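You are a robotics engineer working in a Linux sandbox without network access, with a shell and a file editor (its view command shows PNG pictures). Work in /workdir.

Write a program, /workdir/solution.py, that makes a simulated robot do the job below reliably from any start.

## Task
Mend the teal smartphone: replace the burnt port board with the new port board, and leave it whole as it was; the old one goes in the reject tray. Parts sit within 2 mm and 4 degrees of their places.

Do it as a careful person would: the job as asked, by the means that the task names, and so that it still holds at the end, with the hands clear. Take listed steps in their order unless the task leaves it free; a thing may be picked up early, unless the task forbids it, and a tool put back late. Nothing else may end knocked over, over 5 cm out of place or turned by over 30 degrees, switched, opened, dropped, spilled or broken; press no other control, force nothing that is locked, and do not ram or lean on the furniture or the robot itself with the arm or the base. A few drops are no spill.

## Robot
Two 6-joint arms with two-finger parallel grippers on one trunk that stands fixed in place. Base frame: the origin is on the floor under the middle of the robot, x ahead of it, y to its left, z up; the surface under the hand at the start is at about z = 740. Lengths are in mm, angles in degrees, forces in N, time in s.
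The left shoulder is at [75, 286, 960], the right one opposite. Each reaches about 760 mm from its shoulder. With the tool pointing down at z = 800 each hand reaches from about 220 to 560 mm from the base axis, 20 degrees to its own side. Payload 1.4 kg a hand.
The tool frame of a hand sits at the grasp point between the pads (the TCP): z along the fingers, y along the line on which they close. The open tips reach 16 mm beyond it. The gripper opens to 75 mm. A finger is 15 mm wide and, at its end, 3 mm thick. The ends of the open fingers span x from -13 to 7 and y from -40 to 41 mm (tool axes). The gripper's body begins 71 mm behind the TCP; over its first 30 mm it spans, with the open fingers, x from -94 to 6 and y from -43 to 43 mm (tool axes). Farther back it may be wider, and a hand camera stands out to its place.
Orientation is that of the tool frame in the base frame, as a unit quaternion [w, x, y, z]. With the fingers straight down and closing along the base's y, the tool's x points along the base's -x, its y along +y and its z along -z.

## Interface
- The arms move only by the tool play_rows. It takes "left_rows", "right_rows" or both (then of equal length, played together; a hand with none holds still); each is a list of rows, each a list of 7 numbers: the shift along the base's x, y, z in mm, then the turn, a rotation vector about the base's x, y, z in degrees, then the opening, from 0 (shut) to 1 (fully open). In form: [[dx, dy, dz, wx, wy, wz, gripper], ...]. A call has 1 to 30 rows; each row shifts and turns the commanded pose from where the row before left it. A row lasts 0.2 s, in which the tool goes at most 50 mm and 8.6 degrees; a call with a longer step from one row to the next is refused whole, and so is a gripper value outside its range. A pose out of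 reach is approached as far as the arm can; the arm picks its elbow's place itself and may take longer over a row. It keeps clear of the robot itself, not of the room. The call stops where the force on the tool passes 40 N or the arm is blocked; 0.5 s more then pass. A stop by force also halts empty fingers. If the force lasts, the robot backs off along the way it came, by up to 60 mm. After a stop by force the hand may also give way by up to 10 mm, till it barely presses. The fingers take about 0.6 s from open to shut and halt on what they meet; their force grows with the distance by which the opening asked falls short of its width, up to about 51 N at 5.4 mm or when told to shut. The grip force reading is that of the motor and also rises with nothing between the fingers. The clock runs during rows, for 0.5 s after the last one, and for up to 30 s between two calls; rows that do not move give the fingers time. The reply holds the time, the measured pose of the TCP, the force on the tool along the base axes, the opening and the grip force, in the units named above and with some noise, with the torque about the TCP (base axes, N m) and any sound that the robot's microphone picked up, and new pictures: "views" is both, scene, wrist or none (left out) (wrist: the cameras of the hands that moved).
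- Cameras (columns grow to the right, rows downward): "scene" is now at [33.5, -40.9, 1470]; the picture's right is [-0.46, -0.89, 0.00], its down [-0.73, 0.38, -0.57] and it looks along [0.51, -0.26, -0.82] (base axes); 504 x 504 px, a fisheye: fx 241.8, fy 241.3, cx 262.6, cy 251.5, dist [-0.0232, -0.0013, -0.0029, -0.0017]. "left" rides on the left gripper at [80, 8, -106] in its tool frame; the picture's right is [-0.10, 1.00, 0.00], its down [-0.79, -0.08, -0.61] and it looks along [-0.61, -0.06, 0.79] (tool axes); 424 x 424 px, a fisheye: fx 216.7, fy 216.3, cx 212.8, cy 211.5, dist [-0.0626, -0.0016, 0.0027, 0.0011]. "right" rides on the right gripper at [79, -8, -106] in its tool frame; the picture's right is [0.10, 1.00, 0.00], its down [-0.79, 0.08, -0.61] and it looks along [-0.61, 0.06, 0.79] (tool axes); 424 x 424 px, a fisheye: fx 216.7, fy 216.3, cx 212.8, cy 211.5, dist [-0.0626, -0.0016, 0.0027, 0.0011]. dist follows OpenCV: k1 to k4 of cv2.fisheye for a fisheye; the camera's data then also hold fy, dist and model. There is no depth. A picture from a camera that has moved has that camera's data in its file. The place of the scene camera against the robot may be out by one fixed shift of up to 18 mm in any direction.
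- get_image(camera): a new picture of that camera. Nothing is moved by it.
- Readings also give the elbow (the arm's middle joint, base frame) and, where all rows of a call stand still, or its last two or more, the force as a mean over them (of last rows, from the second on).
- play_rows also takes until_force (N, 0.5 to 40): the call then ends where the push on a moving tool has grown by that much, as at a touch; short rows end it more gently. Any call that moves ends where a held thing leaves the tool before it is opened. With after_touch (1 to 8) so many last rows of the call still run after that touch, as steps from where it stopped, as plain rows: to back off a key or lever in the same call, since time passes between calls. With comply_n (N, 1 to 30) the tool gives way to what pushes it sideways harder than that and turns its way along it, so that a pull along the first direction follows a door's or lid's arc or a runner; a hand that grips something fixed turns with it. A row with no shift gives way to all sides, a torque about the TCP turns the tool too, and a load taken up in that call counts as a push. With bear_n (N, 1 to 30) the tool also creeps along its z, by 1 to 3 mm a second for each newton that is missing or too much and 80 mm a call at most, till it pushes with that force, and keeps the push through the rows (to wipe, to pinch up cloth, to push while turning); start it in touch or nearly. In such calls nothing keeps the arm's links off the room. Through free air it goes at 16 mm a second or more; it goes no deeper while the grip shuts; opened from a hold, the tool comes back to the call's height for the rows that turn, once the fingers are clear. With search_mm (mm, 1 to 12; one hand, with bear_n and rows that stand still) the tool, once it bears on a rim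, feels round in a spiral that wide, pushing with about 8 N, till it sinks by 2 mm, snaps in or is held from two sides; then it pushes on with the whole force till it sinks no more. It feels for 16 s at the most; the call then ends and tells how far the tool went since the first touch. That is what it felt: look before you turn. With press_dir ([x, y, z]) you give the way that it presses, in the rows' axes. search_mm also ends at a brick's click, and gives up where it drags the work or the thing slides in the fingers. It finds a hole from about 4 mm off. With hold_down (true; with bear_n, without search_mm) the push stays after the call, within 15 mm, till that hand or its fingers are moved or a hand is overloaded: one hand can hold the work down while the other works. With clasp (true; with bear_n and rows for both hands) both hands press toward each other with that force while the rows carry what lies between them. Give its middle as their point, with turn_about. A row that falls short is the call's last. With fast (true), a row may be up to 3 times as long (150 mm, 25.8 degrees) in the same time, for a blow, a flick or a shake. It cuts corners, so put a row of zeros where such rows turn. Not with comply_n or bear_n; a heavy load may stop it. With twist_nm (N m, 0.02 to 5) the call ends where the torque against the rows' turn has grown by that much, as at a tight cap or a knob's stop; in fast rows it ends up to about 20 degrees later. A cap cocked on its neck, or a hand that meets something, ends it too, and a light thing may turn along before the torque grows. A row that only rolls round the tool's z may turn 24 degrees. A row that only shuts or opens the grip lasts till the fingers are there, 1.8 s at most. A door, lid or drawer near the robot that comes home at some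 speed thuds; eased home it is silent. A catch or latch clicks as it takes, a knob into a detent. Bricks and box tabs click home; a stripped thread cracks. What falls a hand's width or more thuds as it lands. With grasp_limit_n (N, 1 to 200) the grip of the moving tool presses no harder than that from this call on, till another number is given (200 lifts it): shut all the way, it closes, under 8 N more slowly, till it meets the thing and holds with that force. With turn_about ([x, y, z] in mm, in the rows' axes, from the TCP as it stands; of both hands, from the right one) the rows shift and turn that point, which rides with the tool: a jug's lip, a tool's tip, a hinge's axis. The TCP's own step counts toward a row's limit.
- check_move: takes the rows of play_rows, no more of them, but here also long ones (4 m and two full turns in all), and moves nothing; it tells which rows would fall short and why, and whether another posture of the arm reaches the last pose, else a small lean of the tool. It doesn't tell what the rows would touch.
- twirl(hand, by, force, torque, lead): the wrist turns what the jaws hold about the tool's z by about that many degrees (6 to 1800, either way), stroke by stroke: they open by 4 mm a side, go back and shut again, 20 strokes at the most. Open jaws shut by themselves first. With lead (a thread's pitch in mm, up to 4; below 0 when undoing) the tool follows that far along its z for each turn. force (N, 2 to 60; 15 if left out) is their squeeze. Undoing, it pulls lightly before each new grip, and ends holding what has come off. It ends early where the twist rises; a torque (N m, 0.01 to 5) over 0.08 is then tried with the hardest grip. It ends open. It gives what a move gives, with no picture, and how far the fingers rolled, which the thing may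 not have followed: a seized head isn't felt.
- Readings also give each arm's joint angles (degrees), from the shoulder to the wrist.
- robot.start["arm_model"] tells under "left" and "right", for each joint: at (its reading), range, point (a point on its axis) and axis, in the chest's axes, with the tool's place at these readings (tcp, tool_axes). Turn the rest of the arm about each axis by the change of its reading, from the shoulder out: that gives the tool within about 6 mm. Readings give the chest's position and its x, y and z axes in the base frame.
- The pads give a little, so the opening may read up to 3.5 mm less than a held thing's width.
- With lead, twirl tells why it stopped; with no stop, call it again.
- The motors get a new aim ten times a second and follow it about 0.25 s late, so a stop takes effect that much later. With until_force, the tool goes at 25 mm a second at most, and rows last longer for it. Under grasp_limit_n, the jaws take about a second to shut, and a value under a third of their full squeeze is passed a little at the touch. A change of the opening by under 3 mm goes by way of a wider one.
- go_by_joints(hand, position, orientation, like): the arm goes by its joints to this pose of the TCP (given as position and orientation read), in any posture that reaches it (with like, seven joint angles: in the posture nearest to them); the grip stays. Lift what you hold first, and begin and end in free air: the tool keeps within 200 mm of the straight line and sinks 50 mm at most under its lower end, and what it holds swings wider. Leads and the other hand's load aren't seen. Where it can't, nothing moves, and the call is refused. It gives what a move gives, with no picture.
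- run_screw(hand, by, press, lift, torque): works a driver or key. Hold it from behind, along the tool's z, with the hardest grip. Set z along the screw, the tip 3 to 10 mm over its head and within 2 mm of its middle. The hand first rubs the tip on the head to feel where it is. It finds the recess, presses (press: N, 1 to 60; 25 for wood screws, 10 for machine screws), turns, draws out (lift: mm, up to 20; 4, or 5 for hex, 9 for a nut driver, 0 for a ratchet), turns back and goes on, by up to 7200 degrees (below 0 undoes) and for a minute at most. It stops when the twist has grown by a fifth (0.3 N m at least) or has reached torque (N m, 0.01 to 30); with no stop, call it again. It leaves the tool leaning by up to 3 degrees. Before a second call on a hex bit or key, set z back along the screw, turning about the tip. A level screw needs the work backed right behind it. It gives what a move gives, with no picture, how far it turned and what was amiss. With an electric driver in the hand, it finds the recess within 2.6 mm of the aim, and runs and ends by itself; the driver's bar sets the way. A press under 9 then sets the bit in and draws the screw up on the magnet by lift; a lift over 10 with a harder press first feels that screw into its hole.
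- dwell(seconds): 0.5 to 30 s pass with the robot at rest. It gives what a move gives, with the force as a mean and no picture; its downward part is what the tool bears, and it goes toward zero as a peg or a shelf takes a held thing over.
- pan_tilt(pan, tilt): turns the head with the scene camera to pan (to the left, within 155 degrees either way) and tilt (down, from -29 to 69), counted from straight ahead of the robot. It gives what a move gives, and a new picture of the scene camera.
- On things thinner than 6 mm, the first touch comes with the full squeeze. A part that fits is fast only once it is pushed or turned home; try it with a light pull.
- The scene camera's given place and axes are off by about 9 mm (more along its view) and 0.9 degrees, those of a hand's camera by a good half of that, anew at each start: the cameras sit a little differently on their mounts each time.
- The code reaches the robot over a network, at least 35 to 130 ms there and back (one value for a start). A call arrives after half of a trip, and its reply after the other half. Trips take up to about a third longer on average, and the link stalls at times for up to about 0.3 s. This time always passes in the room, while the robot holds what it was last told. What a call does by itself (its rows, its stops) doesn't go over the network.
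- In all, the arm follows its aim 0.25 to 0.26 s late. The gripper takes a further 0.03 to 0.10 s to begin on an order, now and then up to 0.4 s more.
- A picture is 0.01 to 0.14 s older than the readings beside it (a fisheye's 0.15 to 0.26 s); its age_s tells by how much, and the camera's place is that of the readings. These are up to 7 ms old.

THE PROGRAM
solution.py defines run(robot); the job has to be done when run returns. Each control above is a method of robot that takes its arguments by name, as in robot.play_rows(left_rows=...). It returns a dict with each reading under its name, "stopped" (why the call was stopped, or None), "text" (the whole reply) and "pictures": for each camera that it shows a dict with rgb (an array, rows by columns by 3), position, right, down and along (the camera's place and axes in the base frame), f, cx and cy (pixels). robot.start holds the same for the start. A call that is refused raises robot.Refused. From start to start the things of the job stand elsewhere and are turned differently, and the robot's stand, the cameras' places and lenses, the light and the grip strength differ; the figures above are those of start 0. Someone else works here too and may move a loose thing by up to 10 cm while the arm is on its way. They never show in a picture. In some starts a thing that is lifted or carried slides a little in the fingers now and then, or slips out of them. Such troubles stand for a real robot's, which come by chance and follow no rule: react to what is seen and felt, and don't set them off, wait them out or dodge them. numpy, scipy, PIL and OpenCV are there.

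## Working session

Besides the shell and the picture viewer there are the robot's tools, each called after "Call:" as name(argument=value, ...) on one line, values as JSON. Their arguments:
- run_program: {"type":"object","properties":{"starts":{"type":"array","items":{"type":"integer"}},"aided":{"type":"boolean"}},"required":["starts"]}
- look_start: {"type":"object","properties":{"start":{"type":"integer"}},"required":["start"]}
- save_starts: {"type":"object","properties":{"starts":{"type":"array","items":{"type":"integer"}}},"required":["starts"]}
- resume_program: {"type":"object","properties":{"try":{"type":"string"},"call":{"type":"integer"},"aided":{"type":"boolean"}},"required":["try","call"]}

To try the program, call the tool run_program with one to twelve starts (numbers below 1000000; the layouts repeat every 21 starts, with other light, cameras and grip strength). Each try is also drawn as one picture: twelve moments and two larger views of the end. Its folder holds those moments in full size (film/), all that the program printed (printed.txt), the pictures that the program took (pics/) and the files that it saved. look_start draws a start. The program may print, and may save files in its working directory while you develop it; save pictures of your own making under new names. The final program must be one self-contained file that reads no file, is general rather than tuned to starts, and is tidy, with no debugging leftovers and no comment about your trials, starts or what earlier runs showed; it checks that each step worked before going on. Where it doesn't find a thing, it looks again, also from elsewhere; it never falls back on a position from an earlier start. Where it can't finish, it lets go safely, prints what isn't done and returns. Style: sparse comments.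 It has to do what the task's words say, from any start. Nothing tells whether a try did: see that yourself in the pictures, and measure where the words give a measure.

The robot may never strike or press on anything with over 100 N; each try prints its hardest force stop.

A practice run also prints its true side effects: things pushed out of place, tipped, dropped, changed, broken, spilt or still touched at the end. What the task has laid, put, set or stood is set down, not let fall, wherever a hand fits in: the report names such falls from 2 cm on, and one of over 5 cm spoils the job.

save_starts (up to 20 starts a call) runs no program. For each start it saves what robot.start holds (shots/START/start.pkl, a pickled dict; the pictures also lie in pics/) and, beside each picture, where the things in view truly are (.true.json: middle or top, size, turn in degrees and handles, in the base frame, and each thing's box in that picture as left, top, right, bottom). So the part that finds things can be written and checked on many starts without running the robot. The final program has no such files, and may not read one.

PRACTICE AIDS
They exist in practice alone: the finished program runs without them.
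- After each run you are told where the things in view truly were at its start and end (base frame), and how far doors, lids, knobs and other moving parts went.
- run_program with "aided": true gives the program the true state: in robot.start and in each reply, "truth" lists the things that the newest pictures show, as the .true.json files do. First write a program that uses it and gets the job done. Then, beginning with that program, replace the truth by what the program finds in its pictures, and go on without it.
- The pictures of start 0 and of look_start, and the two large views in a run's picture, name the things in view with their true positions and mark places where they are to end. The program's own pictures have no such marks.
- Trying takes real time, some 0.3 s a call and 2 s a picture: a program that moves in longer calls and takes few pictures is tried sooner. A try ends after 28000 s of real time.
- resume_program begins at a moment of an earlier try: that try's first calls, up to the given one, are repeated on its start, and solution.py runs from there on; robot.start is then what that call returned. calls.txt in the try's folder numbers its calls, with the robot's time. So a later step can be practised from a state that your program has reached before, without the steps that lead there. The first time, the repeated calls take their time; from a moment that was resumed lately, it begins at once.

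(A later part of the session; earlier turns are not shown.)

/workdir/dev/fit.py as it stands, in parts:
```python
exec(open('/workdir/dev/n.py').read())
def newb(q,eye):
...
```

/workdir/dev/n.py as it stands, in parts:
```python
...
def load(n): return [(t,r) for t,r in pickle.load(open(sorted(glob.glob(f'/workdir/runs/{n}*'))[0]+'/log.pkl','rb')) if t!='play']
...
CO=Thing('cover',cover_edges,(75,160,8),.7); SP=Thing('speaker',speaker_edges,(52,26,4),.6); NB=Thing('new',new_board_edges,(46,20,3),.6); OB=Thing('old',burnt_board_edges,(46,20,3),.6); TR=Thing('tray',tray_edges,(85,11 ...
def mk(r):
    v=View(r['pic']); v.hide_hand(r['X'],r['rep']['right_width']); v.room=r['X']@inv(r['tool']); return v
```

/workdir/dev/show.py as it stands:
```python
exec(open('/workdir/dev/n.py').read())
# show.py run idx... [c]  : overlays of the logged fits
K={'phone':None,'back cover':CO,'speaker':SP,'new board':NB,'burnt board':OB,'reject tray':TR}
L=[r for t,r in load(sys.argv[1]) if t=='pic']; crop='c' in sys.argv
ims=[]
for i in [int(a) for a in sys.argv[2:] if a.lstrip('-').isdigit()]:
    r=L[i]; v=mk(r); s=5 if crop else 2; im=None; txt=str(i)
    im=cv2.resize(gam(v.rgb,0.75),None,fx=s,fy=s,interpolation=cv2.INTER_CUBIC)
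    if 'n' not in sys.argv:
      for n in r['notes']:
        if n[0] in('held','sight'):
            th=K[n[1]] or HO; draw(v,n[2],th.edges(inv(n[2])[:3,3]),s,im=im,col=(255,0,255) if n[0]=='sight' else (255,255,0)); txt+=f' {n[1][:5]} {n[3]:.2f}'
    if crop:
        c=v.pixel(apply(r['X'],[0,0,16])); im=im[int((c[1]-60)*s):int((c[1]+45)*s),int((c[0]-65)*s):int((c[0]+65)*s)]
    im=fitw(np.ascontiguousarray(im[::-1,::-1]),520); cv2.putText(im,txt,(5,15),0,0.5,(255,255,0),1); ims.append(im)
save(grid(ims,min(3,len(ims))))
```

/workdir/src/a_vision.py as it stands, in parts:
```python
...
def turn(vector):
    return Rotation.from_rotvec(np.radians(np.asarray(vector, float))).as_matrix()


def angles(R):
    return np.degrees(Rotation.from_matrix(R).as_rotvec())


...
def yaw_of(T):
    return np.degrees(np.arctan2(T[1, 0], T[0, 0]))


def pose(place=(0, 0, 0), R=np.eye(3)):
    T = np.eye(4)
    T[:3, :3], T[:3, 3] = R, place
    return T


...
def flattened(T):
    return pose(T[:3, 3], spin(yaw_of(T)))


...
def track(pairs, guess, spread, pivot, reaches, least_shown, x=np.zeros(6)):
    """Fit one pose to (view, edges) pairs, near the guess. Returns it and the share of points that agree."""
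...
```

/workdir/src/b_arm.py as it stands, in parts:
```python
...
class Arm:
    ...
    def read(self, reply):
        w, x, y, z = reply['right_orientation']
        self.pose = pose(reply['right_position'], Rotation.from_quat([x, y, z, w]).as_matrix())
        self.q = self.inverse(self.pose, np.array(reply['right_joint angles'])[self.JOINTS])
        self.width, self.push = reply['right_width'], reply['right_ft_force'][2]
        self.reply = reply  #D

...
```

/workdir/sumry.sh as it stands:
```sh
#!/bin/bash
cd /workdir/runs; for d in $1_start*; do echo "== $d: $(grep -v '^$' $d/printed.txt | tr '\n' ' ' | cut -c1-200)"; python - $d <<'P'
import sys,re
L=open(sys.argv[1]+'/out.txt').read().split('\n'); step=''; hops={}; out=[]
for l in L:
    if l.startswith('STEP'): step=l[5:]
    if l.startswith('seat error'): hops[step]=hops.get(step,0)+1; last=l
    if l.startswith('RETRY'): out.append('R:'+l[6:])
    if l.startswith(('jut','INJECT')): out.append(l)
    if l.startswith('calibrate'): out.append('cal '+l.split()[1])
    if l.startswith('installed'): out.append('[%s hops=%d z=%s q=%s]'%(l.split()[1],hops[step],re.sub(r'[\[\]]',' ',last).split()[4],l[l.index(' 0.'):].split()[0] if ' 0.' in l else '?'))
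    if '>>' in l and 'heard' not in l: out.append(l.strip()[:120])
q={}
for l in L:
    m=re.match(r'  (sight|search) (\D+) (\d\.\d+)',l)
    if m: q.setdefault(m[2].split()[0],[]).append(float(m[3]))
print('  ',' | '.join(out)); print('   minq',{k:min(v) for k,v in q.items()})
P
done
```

```bash
cd /workdir; ./sumry.sh 024 | cut -c1-900; grep -h PLAN runs/024_start3/out.txt
```

```text
== 024_start0: The phone is mended. 
   cal 0.9 | INJECT drop ('speaker', 'set_aside', 3, 0.5) [ 417.6 -305.    28.3] [ -89.  -144.3   28.3] | R:the speaker left the fingers | R:the fingers missed the burnt board | jut 2.9 | R:the grip on the new board is at the wrong depth | jut 0.9 | INJECT drop ('new', 'install', 3, 0.7) [480.4 -70.2  40.2] [-22.6  89.5  40.2] | R:the new board left the fingers | R:the fingers missed the new board | jut -1.9 | R:the grip on the new board is at the wrong depth | jut -3.0 | R:the grip on the new board is at the wrong depth | jut -1.2 | [new hops=12 z=-0. q=0.85] | [speaker hops=3 z=-0.1 q=0.86] | [back hops=3 z=-0. q=0.96]
   minq {'phone': 0.93, 'back': 0.81, 'speaker': 0.99, 'reject': 0.85, 'burnt': 0.89, 'new': 0.75}
== 024_start1: The phone is mended. 
   cal 0.91 | R:the fingers are not round the burnt board | INJECT drop ('burnt', 'discard', 3, 0.6) [509.3 -55.8  37.1] [ 0.2 62.9 37.1] | R:the burnt board left the fingers | jut -1.1 | INJECT drop ('new', 'install', 2, 0.8) [438.5  42.6  30.8] [-67.4 163.5  30.8] | R:the new board left the fingers | jut 3.8 | R:the grip on the new board is at the wrong depth | jut -0.3 | [new hops=6 z=0.7 q=0.7] | >> stopped in row 1 (right hand): the force on the tool passed its limit at 40 N (the readings are from after the stop); | >> None ['stops so far: 1, the hardest at 40 N'] | [speaker hops=1 z=1.6 q=0.77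] | >> None ['stops so far: 1, the hardest at 40 N'] | >> None ['stops so far: 1, the hardest at 40 N'] | >> None ['stops so far: 1, the hardest at 40 N'] | >> None ['stops so far: 1, the hardest at 40 N'] | >> None ['stops so far: 1, the hardest at 40 N'] | >> None ['stops so far: 1, the hard
   minq {'phone': 0.87, 'back': 0.85, 'speaker': 0.86, 'reject': 0.92, 'burnt': 0.47, 'new': 0.89}
== 024_start14: The phone is mended. 
   cal 0.94 | INJECT drop ('burnt', 'discard', 3, 0.3) [407.3  57.1  42.3] [  8.1 108.3  42.3] | R:the burnt board left the fingers | jut -0.1 | [new hops=2 z=1. q=0.77] | INJECT drop ('speaker', 'install', 3, 0.95) [395.4   0.9  41.3] [-0.7 52.  41.3] | R:the speaker left the fingers | [speaker hops=2 z=0.9 q=0.81] | [back hops=1 z=-0. q=0.95]
   minq {'phone': 0.94, 'back': 0.82, 'speaker': 0.71, 'reject': 0.95, 'burnt': 0.61, 'new': 0.91}
== 024_start2: Stopped: the speaker is not where it was. Not done: refit the speaker, refit the back cover. 
   cal 0.88 | INJECT drop ('burnt', 'discard', 1, 0.9) [454.4  -1.8  26.2] [-0.2 62.9 26.2] | R:the burnt board left the fingers | R:the fingers missed the burnt board | R:the burnt board is not where it was | jut 1.4 | [new hops=2 z=1.4 q=0.83] | R:the speaker is not where it was | INJECT drop ('speaker', 'install', 3, 0.6) [ 422.6 -118.6   36.3] [-32.8 -54.2  36.3] | R:the speaker left the fingers | R:the fingers are not round the speaker | R:the fingers are not round the speaker | R:the speaker is not where it was | R:the fingers are not round the speaker | R:the fingers are not round the speaker | R:the speaker is not where it was
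   minq {'phone': 0.91, 'back': 0.84, 'speaker': 0.05, 'reject': 0.96, 'burnt': 0.32, 'new': 0.92}
== 024_start3: The phone is mended. 
   cal 0.89 | INJECT drop ('back', 'set_aside', 2, 0.7) [ 451.3 -115.9   36.2] [-2.  -1.6 36.2] | R:the back cover left the fingers | jut 0.2 | INJECT drop ('new', 'install', 2, 0.8) [380.1  49.7  32.3] [-72.7 163.8  32.3] | R:the new board left the fingers | jut 0.5 | [new hops=6 z=0.5 q=0.84] | [speaker hops=3 z=-0.4 q=0.9] | [back hops=1 z=0. q=0.94]
   minq {'phone': 0.95, 'back': 0.79, 'speaker': 0.97, 'reject': 0.96, 'burnt': 0.88, 'new': 0.91}
== 024_start5: Stopped: there is no room on the mat for the back cover. Not done: take off the back cover, take out the speaker, put the burnt board in the tray, fit the new board, refit the speaker, refit the back 
   cal 0.89 | INJECT drop ('back', 'set_aside', 3, 0.5) [ 401.5 -312.    29. ] [  -0.3 -198.4   29. ] | R:the back cover left the fingers
   minq {'phone': 0.94}
== 024_start7: The phone is mended. 
   cal 0.9 | INJECT drop ('speaker', 'set_aside', 1, 0.9) [ 461.  -113.    32.5] [ 2.3 64.4 32.5] | R:the speaker left the fingers | jut 0.9 | INJECT drop ('new', 'install', 3, 0.9) [ 453.2 -108.8   39. ] [-5.4 68.6 39. ] | R:the new board left the fingers | R:the new board is not where it was | R:the new board is not where it was | R:the new board is not where it was | R:the new board is not where it was | jut 3.3 | R:the grip on the new board is at the wrong depth | jut 2.7 | [new hops=4 z=1.3 q=0.85] | [speaker hops=1 z=-0. q=0.9] | [back hops=1 z=0.6 q=0.97]
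   minq {'phone': 0.9, 'back': 0.82, 'speaker': 0.8, 'reject': 0.94, 'burnt': 0.83, 'new': 0.6}
== 024_start8: The phone is mended. 
   cal 0.9 | INJECT drop ('speaker', 'set_aside', 3, 0.3) [ 356.3 -344.1   32.6] [ -81.1 -144.1   32.6] | R:the speaker left the fingers | jut 1.5 | [new hops=5 z=2. q=0.81] | [speaker hops=1 z=-0.2 q=0.9] | INJECT drop ('back', 'install', 3, 0.5) [ 440.5 -307.1   38.5] [  -1.  -102.2   38.5] | R:the back cover left the fingers | [back hops=2 z=-0.1 q=0.92]
   minq {'phone': 0.96, 'back': 0.8, 'speaker': 0.99, 'reject': 0.97, 'burnt': 0.88, 'new': 0.92}
PLAN [('back', 'set_aside', 2, 0.7), ('new', 'install', 2, 0.8)] /workdir/runs/024_start3
```

```bash
cd /workdir && python - <<'E'
import glob,re,numpy as np
num=lambda s:[float(x) for x in re.findall(r'-?\d+\.?\d*',s)]
R={}
for d in sorted(glob.glob('runs/024_start*')):
    L=open(d+'/out.txt').read().split('\n'); inj=False
    for i,l in enumerate(L):
        if l.startswith('STEP'): step=l[5:]; inj=False
        if l.startswith('INJECT'): inj=True
        if l.startswith('crept') and not inj:
            g=num(L[i-2]); R.setdefault(step,[]).append((num(L[i-1])[2], g[9], *np.round(np.subtract(num(l),g[3:6]),1), 'MISS' if 'missed' in L[i+1] else ''))
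for k,v in R.items():
    print(k); print('   ',' '.join('(%.1f F%.0f|%.1f %.1f %.1f%s)'%x for x in v))
E
awk '/KEEP speaker held/,/KEEP refit the speaker/' runs/024_start1/out.txt | cut -c1-200;  awk '/STEP put the burnt/,/RETRY/' runs/024_start1/out.txt | cut -c1-130 | tail -9; awk '/STEP put the burnt/,/RETRY/' runs/024_start0/out.txt | cut -c1-130 | tail -9
```

```text
KEEP speaker held 237.5
go [513. -64.  58.] [ 3.2  3.3  4.4  0.6 -0.8 -0.2] 1.7 51.2 240.2
look 44
  held speaker 0.76 0.77 [-0.1  0.8 -1.  -0.  -0.   0. ]
  sight phone 0.94 [-1.8 -1.1 -1.4 -0.2  0.   0. ] [ 510.6 -119.7   -1.4]
go [509. -61.  34.] [-2.  -1.7  8.2  0.  -0.3 -0.2] 7.2 51.2 243.6
look 45
  held speaker 0.77 0.77 [ 0.  -0.3  0.  -0.   0.   0. ]
  sight phone 0.89 [-0.3  1.   0.1 -0.   0.2  0.1] [ 510.4 -118.5    0.1]
seat error [-1.7 -2.9  1.6 -0.  -0.5 -0.3]
go [509. -60.  26.] [-1.  -2.  15.8  0.1 -0.5 -0.5] 8.1 51.2 245.1
go [509. -60.  16.] [-0.4 -1.  25.4  0.3 -0.7 -0.7] 11.2 51.2 246.6
   >> None ['heard: snap']
go [509. -60.   4.] [ 0.1  1.4 33.3  1.  -0.5 -0.7] 14.5 51.2 248.4
   >> stopped in row 1 (right hand): the force on the tool passed its limit at 40 N (the readings are from after the stop); the commanded pose is now the measured one ['stops so far: 1, the hardest at
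   >> None ['stops so far: 1, the hardest at 40 N']
go [509. -60.  56.] [ 0.7  0.4 -4.8  0.2 -0.1 -0.1] -0.7 62.0 250.8
look 46
  sight phone 0.92 [ 2.2  0.1  0.5  0.2 -0.  -0.1] [ 512.7 -118.5    0.5]
installed speaker 0.77 [-0.   0.  -0.1 -0.2 -0.1 -0.2]
KEEP refit the speaker 250.8
  sight phone 0.95 [ 2.7 -2.7  1.2 -0.  -0.1 -0.4] [ 513.2 -121.1    1.2]
go [516. -68.  58.] [-0.6  0.3  0.3 -0.1  0.3  0. ] 1.3 60.2 82.0
go [514. -65.  47.] [ 1.6 -0.6  0.5  0.   0.1 -0. ] 1.7 60.2 83.3
look 14
  sight phone 0.89 [-1.   1.9  0.  -0.2  0.1  0.4] [ 512.1 -119.1    0. ]
go [511. -60.  39.] [ 0.2 -3.1 -2.6 -0.3  0.2 -0.3] 1.5 60.2 84.7
go [510. -58.  33.] [ 0.6 -3.9  2.4 -0.4  0.2 -0.3] 2.1 60.2 85.9
miss [ 0.4 -4.   2.4]
RETRY the fingers are not round the burnt board
go [ 508. -106.   57.] [-0.7  1.4  1.9  0.5  0.3 -0. ] 1.1 60.0 114.4
go [ 506. -103.   46.] [ 0.6  2.3 -0.2  0.2 -0.1  0.3] 1.0 60.0 115.8
look 19
  sight phone 0.99 [-0.7  2.6 -0.6  0.2 -0.1  0.1] [ 504.5 -159.4   -0.6]
go [504. -98.  38.] [-0.7 -1.2 -2.9 -0.   0.1  0.4] 1.0 59.7 117.4
go [503. -96.  32.] [-0.7 -1.6  2.7 -0.2 -0.   0.2] 2.1 60.0 118.7
miss [-0.7 -1.6  2.7]
crept [ 0.5 -0.5  6.8]
RETRY the fingers missed the burnt boardTraceback (most recent call last):
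  File "<stdin>", line 10, in <module>
IndexError: list index out of range
```

```bash
cd /workdir && awk '/INJECT drop ..speaker/,/KEEP end/' runs/024_start2/out.txt | cut -c1-130 | grep -v easiest | head -48; awk '/INJECT drop ..new/,/jut/' runs/024_start7/out.txt | cut -c1-130 | grep 'look\|search\|sight'
```

```text
INJECT drop ('speaker', 'install', 3, 0.6) [ 422.6 -118.6   36.3] [-32.8 -54.2  36.3]
go [ 423. -123.   57.] [-0.4 -1.3 -2.5 -0.6  0.5 -0.2] 1.3 0.0 220.8
RETRY the speaker left the fingers
go [414. -97. 101.] [-1.9  0.4 -5.3 -0.8  1.  -0.2] -0.7 62.3 224.0
look 37
  search speaker 0.76 [ 417.9 -117.7   13.8] 18.6
go [ 424. -130.   68.] [ 1.1 -0.6  0.7 -0.8 -0.5 -0.1] -0.4 66.2 230.2
look 38
  sight speaker 0.53 [-1.4  4.2 -3.2 -2.2 -1.6  7.4] [ 416.6 -113.5   10.6]
go [ 421. -121.   49.] [-0.6  0.9 -0.1 -0.2 -0.2  0.1] 1.2 66.2 232.4
go [ 419. -118.   38.] [ 0.9 -0.2  1.  -0.2 -0.3  0.3] 1.6 66.2 233.8
look 39
  sight speaker 0.56 [-4.2  6.1 -4.1 -1.7 -2.1  4.4] [ 412.4 -107.4    6.5]
go [ 413. -109.   26.] [ 6.2 -8.4 11.3 -1.8 -1.5 -1.4] 8.3 66.1 235.6
go [ 413. -109.   26.] [ 6.  -8.  11.  -1.9 -1.5 -1. ] 10.4 66.1 236.6
go [ 412. -108.   20.] [ 6.7 -9.1 16.3 -1.6 -1.6 -0.9] 15.4 65.9 237.8
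go [ 412. -108.   17.] [ 6.7 -9.  19.2 -1.6 -1.6 -0.9] 17.9 65.9 238.8
miss [  1.2 -11.2  16.2]
RETRY the fingers are not round the speaker
go [ 412. -108.   56.] [ -8.8   9.7 -13.8   2.4   2.1   1.5] -2.0 66.2 241.1
go [ 412. -108.   56.] [-4.5  7.2 -8.   1.3  0.7  1.1] -1.8 66.2 242.1
go [ 412. -108.   56.] [-1.1  3.2 -1.4  0.3  0.2  0.7] -1.6 66.2 243.1
go [ 419. -120.   60.] [ 0.  -1.7 -1.1  0.2  0.4 -0.5] -2.6 66.2 244.3
look 40
  sight speaker 0.61 [ 1.  -3.2 -1.5  0.1 -1.  -2.6] [ 413.4 -110.6    5. ]
go [ 418. -119.   44.] [ 1.2 -0.7  1.   0.1  0.4 -0.4] 0.6 66.2 246.2
go [ 416. -115.   33.] [ 1.2 -0.9  5.5 -0.2  0.2 -0.7] 4.6 66.2 247.6
look 41
  sight speaker 0.56 [-0.9  3.3  1.2 -0.9 -1.2  2. ] [ 412.5 -107.3    6.3]
go [ 414. -109.   26.] [ 3.4 -5.7 11.8 -1.5 -0.8 -1.8] 10.1 66.1 249.2
go [ 414. -109.   26.] [ 3.4 -5.6 11.4 -1.7 -0.9 -1.1] 12.9 65.9 250.2
go [ 413. -108.   20.] [ 4.1 -7.1 16.5 -1.4 -1.1 -0.9] 17.8 65.9 251.4
go [ 413. -108.   17.] [ 4.1 -7.  19.3 -1.4 -1.2 -0.9] 19.6 65.9 252.4
miss [ 0.  -8.1 16.3]
RETRY the fingers are not round the speaker
go [ 413. -108.   56.] [ -3.6   6.  -15.9   1.5   0.9   1.3] -2.2 66.2 254.7
go [ 413. -108.   56.] [ -2.3   5.4 -10.9   1.4   0.8   1.2] -3.2 66.2 255.7
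go [ 413. -108.   56.] [-1.4  2.3 -4.1  0.6  0.1  0.4] -3.0 66.2 256.7
go [ 419. -120.   60.] [ 0.5 -0.1 -2.   0.5  0.2  0.1] -2.3 66.2 257.9
look 42
  sight speaker 0.58 [ 1.5 -4.6  0.6 -0.4 -1.2 -2.4] [ 414.  -111.9    6.9]
go [ 418. -120.   46.] [ 0.7 -0.6  0.3 -0.1  0.2  0.4] 1.6 66.2 259.7
go [ 416. -116.   35.] [ 1.2 -2.6  3.9  0.   0.1  0. ] 4.8 66.2 261.1
look 43
  sight speaker 0.51 [-2.2  5.4 -1.2 -1.1 -1.8  5. ] [ 411.8 -106.5    5.7]
RETRY the speaker is not where it was
go [ 416. -116.   56.] [ 0.8  0.1 -2.9 -0.2  0.  -0.2] -1.9 66.2 262.9
go [405. -86. 101.] [-0.9  1.5 -1.4 -0.1  0.7 -0. ] 0.3 66.2 264.9
look 25
  search new board 0.76 [452.9 -95.5  19. ] 1.0
look 26
  sight new board 0.7 [ 0.2 -0.8 -0.9 -2.   0.2 -0.4] [453.1 -96.3  18.1]
look 27
  sight new board 0.6 [-1.6  2.2  0.2 -2.3  0.2 -0.2] [451.5 -94.1  18.3]
look 28
  search new board 0.78 [454.  -96.2  20.3] 0.8
look 29
  sight new board 0.64 [-0.4 -0.4 -0.8 -1.9  0.2 -0.4] [453.7 -96.6  19.4]
look 30
  sight new board 0.62 [-2.   2.4 -0.9 -2.   0.4 -0.4] [451.6 -94.3  18.5]
look 31
  search new board 0.77 [453.5 -96.4  19.6] 0.7
look 32
  sight new board 0.67 [ 0.3 -0.8  0.3 -1.7  0.4  0.1] [453.8 -97.1  19.8]
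look 33
  sight new board 0.61 [-1.9  3.9 -1.9 -2.1  0.1 -0.5] [451.9 -93.2  18. ]
look 34
  search new board 0.76 [453.7 -95.9  19.3] 0.8
look 35
  sight new board 0.64 [-0.4 -0.4 -0.4 -1.6  0.5 -0.1] [453.4 -96.3  18.9]
look 36
  sight new board 0.62 [-1.9  2.5 -1.3 -2.   0.5 -0.4] [451.5 -93.8  17.6]
look 37
  search new board 0.79 [452.7 -95.4  20.6] 0.6
look 38
  sight new board 0.65 [ 0.8 -1.6 -1.  -1.3  0.5  0.2] [453.6 -97.   19.6]
look 39
  sight new board 0.64 [-2.1  2.9 -1.3 -2.2  0.3 -0.8] [451.5 -94.1  18.3]
look 40
```

```bash
cd /workdir && python - <<'E'
import glob,re,numpy as np
num=lambda s:[float(x) for x in re.findall(r'-?\d+\.?\d*',s)]
R={}
for d in sorted(glob.glob('runs/024_start*')):
    L=[l for l in open(d+'/out.txt').read().split('\n') if '>>' not in l]; inj=False
    for i,l in enumerate(L):
        if l.startswith('STEP'): step=l[5:]; inj=False
        if l.startswith('INJECT'): inj=True
        if l.startswith('crept') and not inj:
            g=num(L[i-2]); R.setdefault(step,[]).append((num(L[i-1])[2], g[9], *np.round(np.subtract(num(l),g[3:6]),1), 'MISS' if 'missed' in L[i+1] else ''))
for k,v in R.items():
    print(k); print('   ',' '.join('(%.1f F%.0f|%.1f %.1f %.1f%s)'%x for x in v))
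E
python dev/show.py 024_start2 37 38 39; cp tmp/a.png tmp/a1.png; python dev/show.py 024_start7 25 27 40;  python -c "
import cv2,numpy as np
cv2.imwrite('tmp/a.png',np.vstack([cv2.imread('tmp/a1.png'),cv2.imread('tmp/a.png')]))"
```

```text
take off the back cover
    (1.9 F1|0.7 -0.3 2.6) (-0.8 F0|1.6 0.5 2.5) (-0.2 F1|0.8 -1.1 0.2) (0.6 F1|0.6 -0.6 0.4) (0.8 F1|0.1 -1.0 -2.0) (-1.2 F0|-0.2 -1.1 -0.3) (0.1 F0|1.0 0.5 -0.5) (0.2 F2|-0.3 -0.8 -0.3)
take out the speaker
    (-0.4 F2|0.3 -1.2 0.7) (3.9 F2|-1.0 -1.2 -4.5) (0.8 F2|0.5 -1.1 -0.3) (0.2 F4|0.0 -0.4 0.9) (-0.8 F2|1.0 0.8 0.9) (2.1 F0|-0.9 -0.4 0.8) (1.0 F2|0.8 0.1 1.1)
put the burnt board in the tray
    (2.7 F2|1.2 1.1 4.1MISS) (1.9 F3|-0.8 -0.3 0.9) (2.6 F3|0.7 -0.1 -0.1) (2.7 F3|-1.4 0.0 0.5) (2.4 F2|0.3 -0.1 0.3) (1.9 F4|0.0 -0.2 0.4) (2.6 F4|1.0 0.2 0.2) (1.9 F3|-0.2 -0.3 0.7)
fit the new board
    (-0.4 F1|-0.4 -1.6 0.0) (-3.6 F1|2.5 0.7 4.2) (0.8 F2|1.3 0.6 -0.1) (1.2 F1|0.6 0.6 1.3) (0.7 F1|0.6 -0.2 -1.3) (1.3 F2|0.8 0.0 0.3) (-0.3 F2|0.1 0.4 0.1) (-0.9 F0|0.6 -0.7 0.5)
refit the speaker
    (2.9 F3|2.6 -1.0 0.3) (3.1 F5|0.7 -0.9 -0.3) (2.0 F5|0.1 -0.4 0.4) (2.7 F5|0.1 -0.9 0.1) (1.9 F4|-0.3 -0.2 0.3) (3.0 F4|-0.3 0.3 -0.2) (1.9 F4|0.7 -0.2 0.7)
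refit the back cover
    (-0.8 F1|0.0 -0.5 0.6) (-1.1 F1|0.4 -0.1 0.0) (-1.5 F1|2.2 0.0 0.7) (0.2 F1|0.0 0.7 0.1) (0.2 F1|-0.3 0.9 -0.3) (0.5 F2|-0.1 0.2 0.7)
```

View /workdir/tmp/a.png

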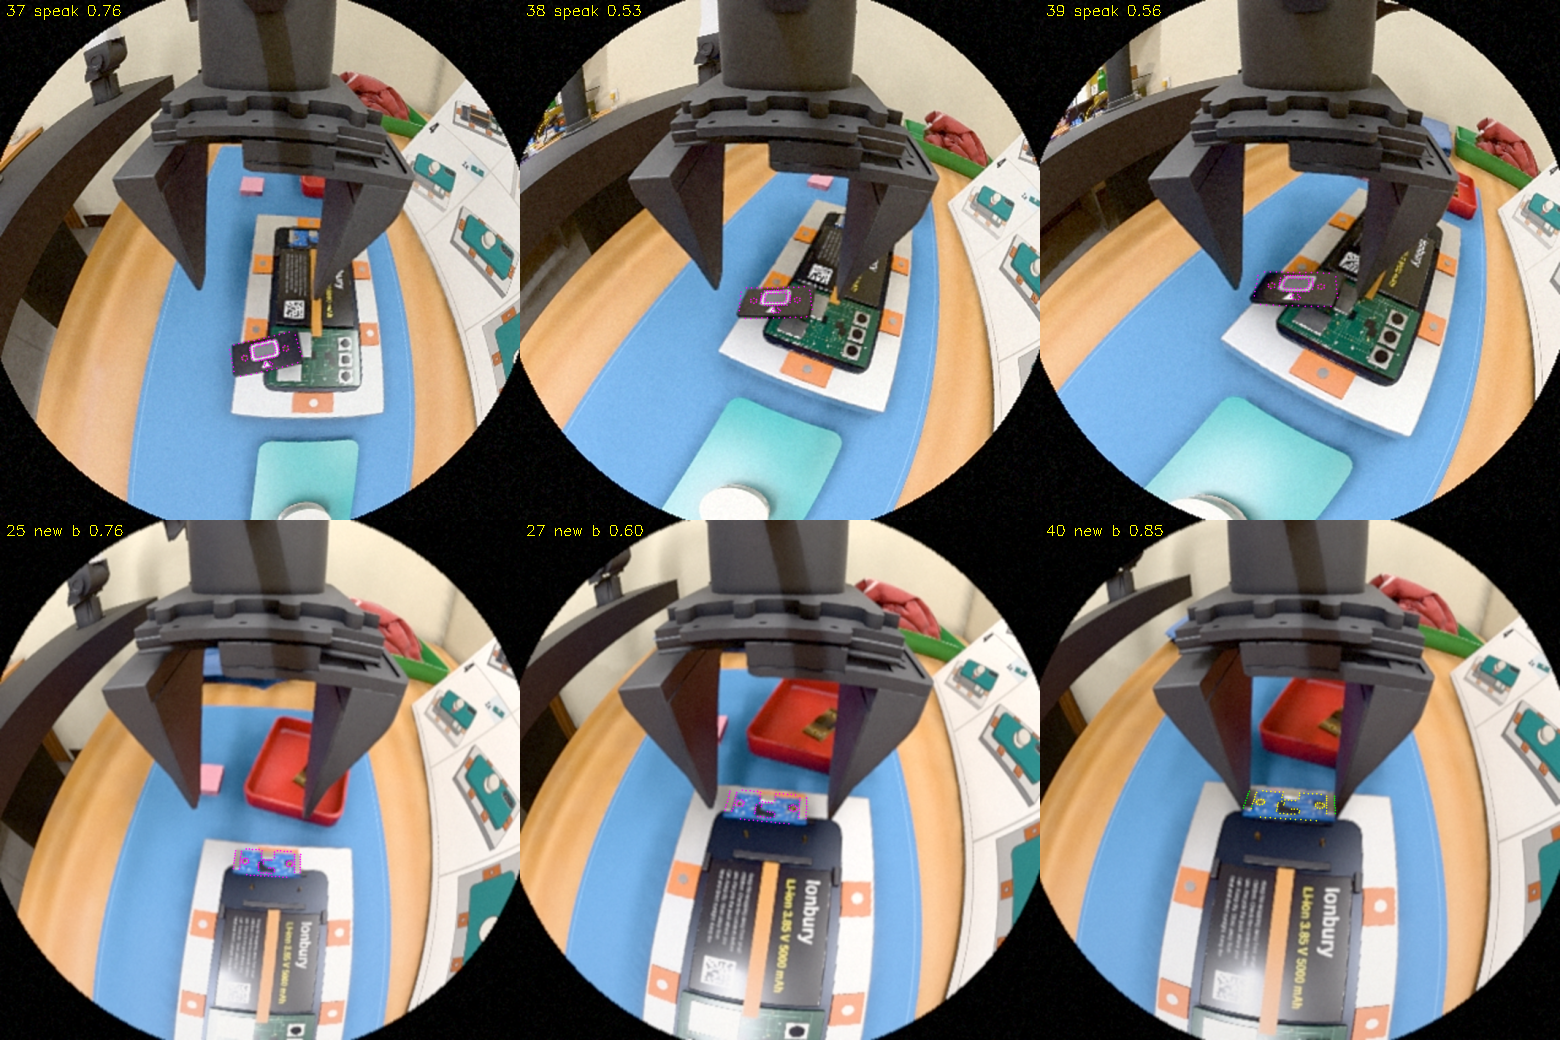

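```bash
cd /workdir && python - <<'E'
import glob,re,numpy as np
num=lambda s:[float(x) for x in re.findall(r'-?\d+\.?\d*',s)]
for step in ('refit the speaker','refit the back cover','fit the new board'):
  print('==',step)
  for d in sorted(glob.glob('runs/02[234]_start*' if step[0]=='r' else 'runs/024_start*')):
    t=open(d+'/out.txt').read()
    if 'STEP '+step not in t: continue
    t=t.split('STEP '+step)[1].split('STEP')[0]
    if 'held ' not in t or 'KEEP' not in t: continue
    t=re.split(r'KEEP [a-z ]+ held',t)[-1]; o=''; after=False
    L=t.split('\n')
    for i,l in enumerate(L):
        if l.startswith('seat error'): e=num(l); o+=' (%.1f,%.1f,%.1f)'%tuple(e[:3])
        if 'snap' in l: o+=' SNAP'
        if l.startswith('go') and num(l)[5]>12: o+=' p%.0f'%num(l)[9]
    print(d[5:].replace('_start','/'),o)
E
```

```text
== refit the speaker
022/0  (2.0,-0.8,2.5) SNAP (-0.1,0.0,0.0)
022/1  (-1.4,-3.8,1.9) p7 p10 p13 SNAP (-0.0,0.9,-0.8)
022/14  SNAP (-0.0,0.1,-0.1)
022/3  SNAP (-0.1,0.1,-0.2)
022/4  SNAP (-0.2,0.3,-0.2)
022/5  SNAP (-0.1,-0.2,0.3)
022/6  (0.5,-0.4,1.9) SNAP p6
022/8  SNAP (-0.2,-0.1,0.1)
023/21  SNAP (0.1,-0.4,0.6)
023/22  (-0.9,-3.9,1.9) p8 p12 p15 SNAP (0.1,0.5,-0.6)
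023/23  (1.6,-1.2,1.9) p10 p12 p13 (1.8,0.0,1.6) p9 p12 p16 SNAP (0.1,0.9,-1.1)
023/25  (2.1,0.2,2.1) SNAP (-0.4,0.7,-0.4)
023/27  (1.8,-0.6,2.3) SNAP (-0.1,0.5,-0.5)
023/28  SNAP (-0.2,0.3,-0.4)
023/30  (1.3,-2.0,3.0) (0.3,3.2,2.7) (-0.1,2.4,2.7) SNAP (0.0,-0.3,0.4)
023/31  SNAP (0.0,-0.1,0.2)
023/32  SNAP (-0.0,-0.1,0.1)
023/33  SNAP (-0.0,-0.3,0.4)
023/34  SNAP (-0.0,-0.2,0.3)
023/36  SNAP (0.0,-0.6,0.9)
024/0  (0.8,-2.5,2.4) (1.7,-2.0,2.2) SNAP (-0.0,0.1,-0.1)
024/1  (-1.7,-2.9,1.6) p8 p11 SNAP p14
024/14  (-2.0,-1.5,3.4) SNAP (-0.0,-0.6,0.9)
024/2  p15 p18 p18 p20 p16 p18 p18 p20
024/3  (0.2,-1.9,2.0) p8 p12 p16 (2.2,0.9,2.0) SNAP (-0.1,0.2,-0.4)
024/7  SNAP (0.0,0.1,-0.0)
024/8  SNAP (-0.2,0.1,-0.2)
== refit the back cover
022/0  SNAP (0.0,0.1,-0.2)
022/1  p8 (-5.4,-2.9,8.5) SNAP (-0.0,0.2,-0.0)
022/14  (0.4,0.0,2.1) SNAP p6
022/3  SNAP (0.1,0.2,-0.2)
022/4  (2.4,-0.4,5.8) SNAP (0.1,-0.1,0.1)
022/5  (1.8,0.0,5.1) (0.3,-0.0,1.0) SNAP p8
022/6  (0.4,-0.5,1.0) SNAP p8
022/8  (0.4,-1.4,3.1) SNAP
023/21  (0.2,-0.1,0.4) SNAP p6
023/22  p7 (-3.7,-4.3,8.3) p7 (-1.1,-2.6,7.7) (0.1,0.1,2.5) SNAP p5
023/23  (0.2,0.3,0.6) SNAP p5
023/25  (2.2,0.0,6.5) SNAP (0.2,-0.1,0.4)
023/27  (2.6,-0.5,4.7) SNAP (0.2,0.1,0.2)
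023/28  SNAP (-0.0,0.1,-0.2)
023/30  (0.0,-0.3,0.8) SNAP p6
023/31  (0.2,-0.7,3.2) SNAP p8
023/32  (1.4,-2.4,6.0) SNAP (0.1,0.1,0.3)
023/33  (3.4,0.4,5.6) (2.0,1.1,5.4) SNAP (-0.0,0.0,-0.1)
023/34  SNAP (0.1,-0.1,-0.1)
023/36  SNAP (0.1,-0.1,0.1)
024/0  (0.5,-2.2,4.2) (1.9,0.5,6.2) SNAP (0.1,0.1,-0.0)
024/1  p7 (-5.2,-3.5,7.9) (0.3,-0.3,0.9) SNAP p6
024/14  SNAP (-0.0,0.1,-0.0)
024/3  SNAP (-0.0,0.0,0.0)
024/7  (0.2,-0.2,0.6) SNAP p6
024/8  (3.1,1.6,5.6) SNAP (-0.1,0.1,-0.1)
== fit the new board
024/0  (1.4,1.1,6.8) (-3.3,1.1,6.6) (0.7,2.3,6.6) (1.9,-0.5,7.0) (-1.4,-0.8,7.3) (1.5,2.5,6.3) (-3.8,-0.9,6.5) (1.8,2.2,6.5) (1.4,-0.4,7.1) (0.8,0.6,6.7) (-0.2,0.2,0.1) (-0.2,0.2,-0.0)
024/1  (0.0,-2.9,5.5) (-2.8,4.1,5.1) (-0.2,1.6,5.5) (-1.4,1.7,5.6) (-0.2,0.0,0.6) p6 (-0.2,0.1,0.7)
024/14  (-0.2,-0.0,0.8) p7 (-0.2,-0.2,1.0)
024/2  (0.1,0.0,1.1) p7 (0.2,-0.3,1.4)
024/3  (2.5,-2.4,6.8) (-0.9,1.1,6.7) (-0.8,2.3,6.5) (-0.9,-0.1,6.7) (-0.3,-0.3,0.6) p6 (-0.3,-0.3,0.5)
024/7  (0.9,-1.6,5.7) (-0.7,1.3,5.6) (0.2,0.7,1.4) p7 (0.2,0.9,1.3)
024/8  (0.6,-2.6,5.8) (-0.1,1.5,5.8) (0.4,3.3,6.0) (-0.3,0.1,2.1) p9 (-0.2,0.1,2.0)
```

```bash
cd /workdir && cat > tmp/t6.py <<'E'
exec(open('/workdir/dev/n.py').read())
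K={'back cover':CO,'speaker':SP,'new board':NB,'burnt board':OB}
def loose(view,thing,T,starts):
    pivot=np.array([0,0,thing.size[2]]); out=[]
    for a in starts:
        G=T@pose(pivot,turn([*a,0]))@pose(-pivot)
        out.append(track([(view,thing.edges(inv(G)[:3,3]))],G,(10,10,10,12,12,10),pivot,(4,3,3,2,2,2),0.45))
    return max(out,key=lambda f:f[1])
for run,idx in (('024_start2',None),('024_start7',None),('024_start0',None),('024_start14',None),('024_start1',None),('024_start8',None)):
    L=[r for t,r in load(run) if t=='pic']
    for i,r in enumerate(L):
        for n in r['notes']:
            if n[0]=='sight' and n[1] in K and n[3]<0.8 and n[3]>0.2 and n[1]!='back cover':
                v=mk(r); th=K[n[1]]; t0=time.time()
                T,q=loose(v,th,n[2],[(0,0),(15,0),(-15,0),(0,15),(0,-15)])
                f=lambda T:(lambda P:np.r_[P[:3,3],angles(flattened(P)[:3,:3].T@P[:3,:3])[:2],yaw_of(P)].round(0))(inv(r['H'])@inv(v.room)@T)
                print(run[9:],i,n[1][:5],'%.2f'%n[3],f(n[2]),'%.2f'%q,f(T))
E
python tmp/t6.py
```

```text
2 15 burnt 0.75 [ 1. 62. 20. -1.  0.  0.] 0.76 [ 1. 61. 21. -3.  4.  1.]
2 16 burnt 0.68 [ 1. 61. 18. -3.  0. -0.] 0.72 [ 2. 60. 19. -7. -1. -1.]
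2 17 burnt 0.61 [-0. 62. 21. -1.  0.  0.] 0.65 [-0. 63. 21. -8.  0.  0.]
2 18 burnt 0.69 [ 2. 60. 21. -3.  1. -1.] 0.76 [ 2. 60. 21. -7.  0. -0.]
2 19 burnt 0.61 [ 0. 62. 20. -0.  0.  0.] 0.68 [-0. 63. 19. -8.  2.  2.]
2 21 burnt 0.32 [ 48. 224.   1.   0.   1.  64.] 0.40 [ 50. 225.   2. -28. -21.  65.]
2 22 burnt 0.68 [ 49. 219.   5.   1.  -1.  91.] 0.76 [ 52. 224.   1.  -1.   7.  86.]
2 33 speak 0.59 [ -85. -233.   11.    1.   -0.   19.] 0.60 [ -85. -233.   12.    9.   -2.   19.]
2 37 speak 0.76 [-37. -53.  14.   0.  -1.  18.] 0.96 [-36. -57.  24.  -6. -21.  12.]
2 38 speak 0.53 [-39. -49.  11.  -3.  -1.  26.] 0.86 [-35. -57.  22.  -5. -20.  12.]
2 39 speak 0.56 [-43. -43.   7.  -2.  -1.  30.] 0.89 [-36. -53.  20.  -6. -19.  13.]
2 40 speak 0.61 [-42. -46.   5.  -0.  -1.  28.] 0.94 [-35. -56.  22.  -5. -20.  12.]
2 41 speak 0.56 [-43. -43.   6.  -1.  -1.  30.] 0.87 [-36. -53.  21.  -5. -20.  12.]
2 42 speak 0.58 [-41. -47.   7.  -1.  -1.  27.] 0.94 [-35. -56.  21.  -5. -20.  12.]
2 43 speak 0.51 [-43. -42.   6.  -2.  -1.  32.] 0.87 [-36. -53.  21.  -5. -20.  13.]
2 44 speak 0.77 [-37. -55.  18.  -0.  -1.  17.] 0.96 [-36. -57.  25.  -6. -21.  12.]
2 45 speak 0.59 [-38. -49.  11.  -3.  -1.  25.] 0.91 [-35. -56.  21.  -5. -20.  11.]
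2 46 speak 0.55 [-42. -43.   7.  -2.  -1.  30.] 0.87 [-36. -54.  22.  -4. -21.  11.]
2 47 speak 0.62 [-42. -47.   6.  -1.  -1.  27.] 0.93 [-35. -56.  22.  -5. -20.  11.]
2 48 speak 0.54 [-42. -42.   6.  -2.  -1.  30.] 0.86 [-36. -52.  20.  -6. -19.  14.]
2 49 speak 0.55 [-42. -46.   6.  -1.  -1.  27.] 0.90 [-35. -55.  22.  -4. -20.  11.]
2 50 speak 0.52 [-42. -45.   9.  -2.  -1.  29.] 0.90 [-36. -53.  21.  -5. -20.  12.]
7 25 new b 0.76 [-6. 82. 19. -1.  0.  1.] 0.88 [ -6.  81.  20. -15.   1.   1.]
7 26 new b 0.70 [-5. 81. 18. -2.  0.  1.] 0.84 [ -5.  80.  19. -14.   2.   1.]
7 27 new b 0.60 [-7. 83. 18. -2.  0.  1.] 0.84 [ -7.  81.  20. -15.   1.   1.]
7 28 new b 0.78 [-5. 81. 20. -1. -0.  1.] 0.86 [ -5.  80.  22. -16.  -0.   0.]
7 29 new b 0.64 [-5. 81. 19. -2.  0.  1.] 0.84 [ -5.  80.  19. -15.   1.   1.]
7 30 new b 0.62 [-7. 83. 18. -2.  0.  0.] 0.87 [ -7.  81.  19. -15.   1.   1.]
7 31 new b 0.77 [-5. 81. 20. -1. -0.  1.] 0.92 [ -5.  80.  21. -16.   1.   1.]
7 32 new b 0.67 [-5. 80. 20. -2.  0.  1.] 0.81 [ -5.  80.  20. -16.   1.   1.]
7 33 new b 0.61 [-7. 84. 18. -2.  0.  0.] 0.86 [ -7.  82.  20. -14.   1.   1.]
7 34 new b 0.76 [-5. 82. 19. -1. -0.  1.] 0.88 [ -5.  80.  20. -15.   2.   1.]
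7 35 new b 0.64 [-5. 81. 19. -2.  1.  1.] 0.83 [ -5.  80.  20. -15.   1.   1.]
7 36 new b 0.62 [-7. 84. 18. -2.  0.  0.] 0.84 [ -7.  81.  20. -14.   0.   0.]
7 37 new b 0.79 [-6. 82. 21. -1. -0.  1.] 0.91 [ -6.  81.  22. -15.  -0.   0.]
7 38 new b 0.65 [-5. 80. 20. -1.  1.  1.] 0.82 [ -5.  79.  19. -16.   1.   1.]
7 39 new b 0.64 [-7. 83. 18. -2.  0.  0.] 0.88 [ -7.  81.  20. -15.   1.   1.]
7 41 new b 0.76 [-1. 84. 20. -2. -0. -0.] 0.89 [ -1.  83.  20. -14.   1.   0.]
7 42 new b 0.75 [-2. 86. 19. -2. -0. -0.] 0.89 [ -2.  84.  19. -15.   1.   1.]
0 31 new b 0.77 [-23.  91.  16.  -0.  -1.   2.] 0.78 [-23.  90.  18.  -1.  -3.   1.]
0 32 new b 0.78 [-25.  92.  15.  -1.  -2.   2.] 0.75 [-25.  91.  16.  -1.  -5.   1.]
0 33 new b 0.75 [-25.  92.  16.  -0.  -2.   2.] 0.79 [-25.  92.  16.   0.  -4.   1.]
14 15 burnt 0.61 [   6.  124.   -1.    4.   -0. -172.] 0.61 [   6.  124.   -1.    8.   -0. -171.]
14 16 burnt 0.61 [   7.  126.   -1.    5.   -1. -171.] 0.61 [   7.  125.   -0.    7.   -0. -171.]
14 17 burnt 0.61 [   4.  128.    0.    6.   -0. -171.] 0.61 [   4.  128.    0.    7.    0. -171.]
14 19 burnt 0.61 [  38.  210.   18.    0.    0. -121.] 0.61 [  38.  210.   18.    0.    1. -121.]
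14 27 new b 0.77 [ 1. 62. 21.  0.  0.  0.] 0.80 [ 1. 62. 20.  2. -1. -1.]
14 32 speak 0.71 [-0. 53. 23.  1. -0. -1.] 0.71 [-0. 53. 23.  2. -0. -1.]
1 17 burnt 0.47 [-70. 157.  11.  -1.   1. 178.] 0.51 [-70. 155.  13.  -5.   5. 174.]
1 18 burnt 0.67 [-3. 56. 24. -0.  0. -2.] 0.71 [-3. 54. 26. -4.  1. -1.]
1 19 burnt 0.65 [-2. 59. 27.  1.  1. -1.] 0.68 [-2. 59. 27.  5.  2. -1.]
1 20 burnt 0.64 [-2. 58. 27.  1.  1. -1.] 0.78 [-2. 59. 26.  3.  4.  2.]
1 41 new b 0.70 [ 1. 64. 20.  0. -0.  2.] 0.72 [ 1. 65. 19.  3. -0.  0.]
1 46 speak 0.77 [ 2. 63. 23.  0. -0. -0.] 0.77 [ 2. 64. 23. -0. -0. -1.]
```

```bash
cd /workdir && awk '/STEP refit the speaker/,/KEEP speaker held/' runs/024_start2/out.txt | cut -c1-130 | grep -v '^go'; awk '/INJECT drop ..burnt/,/STEP fit/' runs/024_start2/out.txt | cut -c1-130 | grep -v '^go\|easiest'; python dev/show.py 024_start2 33 34 17 21 22 16
```

```text
STEP refit the speaker
easiest 10.6 8.0
look 31
  sight speaker 0.98 [ 0.1 -2.4 -0.7 -1.5  0.2 -0.3] [ 369.9 -213.1   -2.6]
look 32
  sight speaker 0.05 [  1.6 -15.6  -2.9  -0.    0.1  -6.6] [ 371.5 -228.7   -5.5]
RETRY the speaker is not where it was
easiest 15.0 15.0
look 33
  search speaker 0.59 [ 370.8 -297.9   11.5] 19.8
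easiest 15.0 15.0
look 34
  search speaker 0.97 [ 371.  -302.1   -0.7] 20.4
easiest 10.6 8.0
look 35
  sight speaker 0.97 [-0.3  2.2 -3.3 -1.1  0.1 -0.5] [ 370.8 -299.8   -4. ]
look 36
  sight speaker 0.96 [ 0.8  2.   0.  -1.4  0.7  0.6] [ 371.6 -297.8   -4. ]
miss [-1.3 -0.5  2.7]
crept [-1.  -1.9  2.8]
KEEP speaker held 212.1
INJECT drop ('burnt', 'discard', 1, 0.9) [454.4  -1.8  26.2] [-0.2 62.9 26.2]
RETRY the burnt board left the fingers
look 15
  search burnt board 0.75 [455.4  -2.8  20.5] 0.6
look 16
  sight burnt board 0.68 [ 0.7 -0.6 -2.4 -3.2  0.1 -0.3] [456.2  -3.4  18. ]
look 17
  sight burnt board 0.61 [-1.7  0.8  2.5 -0.5  0.5  0.7] [454.5  -2.6  20.5]
miss [-1.1 -2.4  1.2]
crept [ 0.8 -0.5  5. ]
RETRY the fingers missed the burnt board
look 18
  sight burnt board 0.69 [ 2.4 -1.9  0.2 -2.7  0.6 -1. ] [456.8  -4.6  20.7]
look 19
  sight burnt board 0.61 [-2.   1.7 -1.1 -0.2  0.3  0.9] [454.8  -2.9  19.6]
miss [-0.4 -3.3  2. ]
crept [ 0.2 -1.3  2.8]
look 20
  held burnt board 0.66 0.8 [ 0.   0.6  1.2 -3.4  0.7 -0.6]
  sight reject tray 0.98 [ 3.1  1.   1.4 -0.4 -0.3  0.6] [492.6 143.4   1.5]
look 21
  sight burnt board 0.32 [-10.2   8.1  -4.8  -0.4   0.4   8.2] [500.9 159.6   0.7]
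RETRY the burnt board is not where it was
look 22
  search burnt board 0.68 [502.3 155.2   5.5] 92.0
KEEP put the burnt board in the tray 150.1
STEP fit the new board
```

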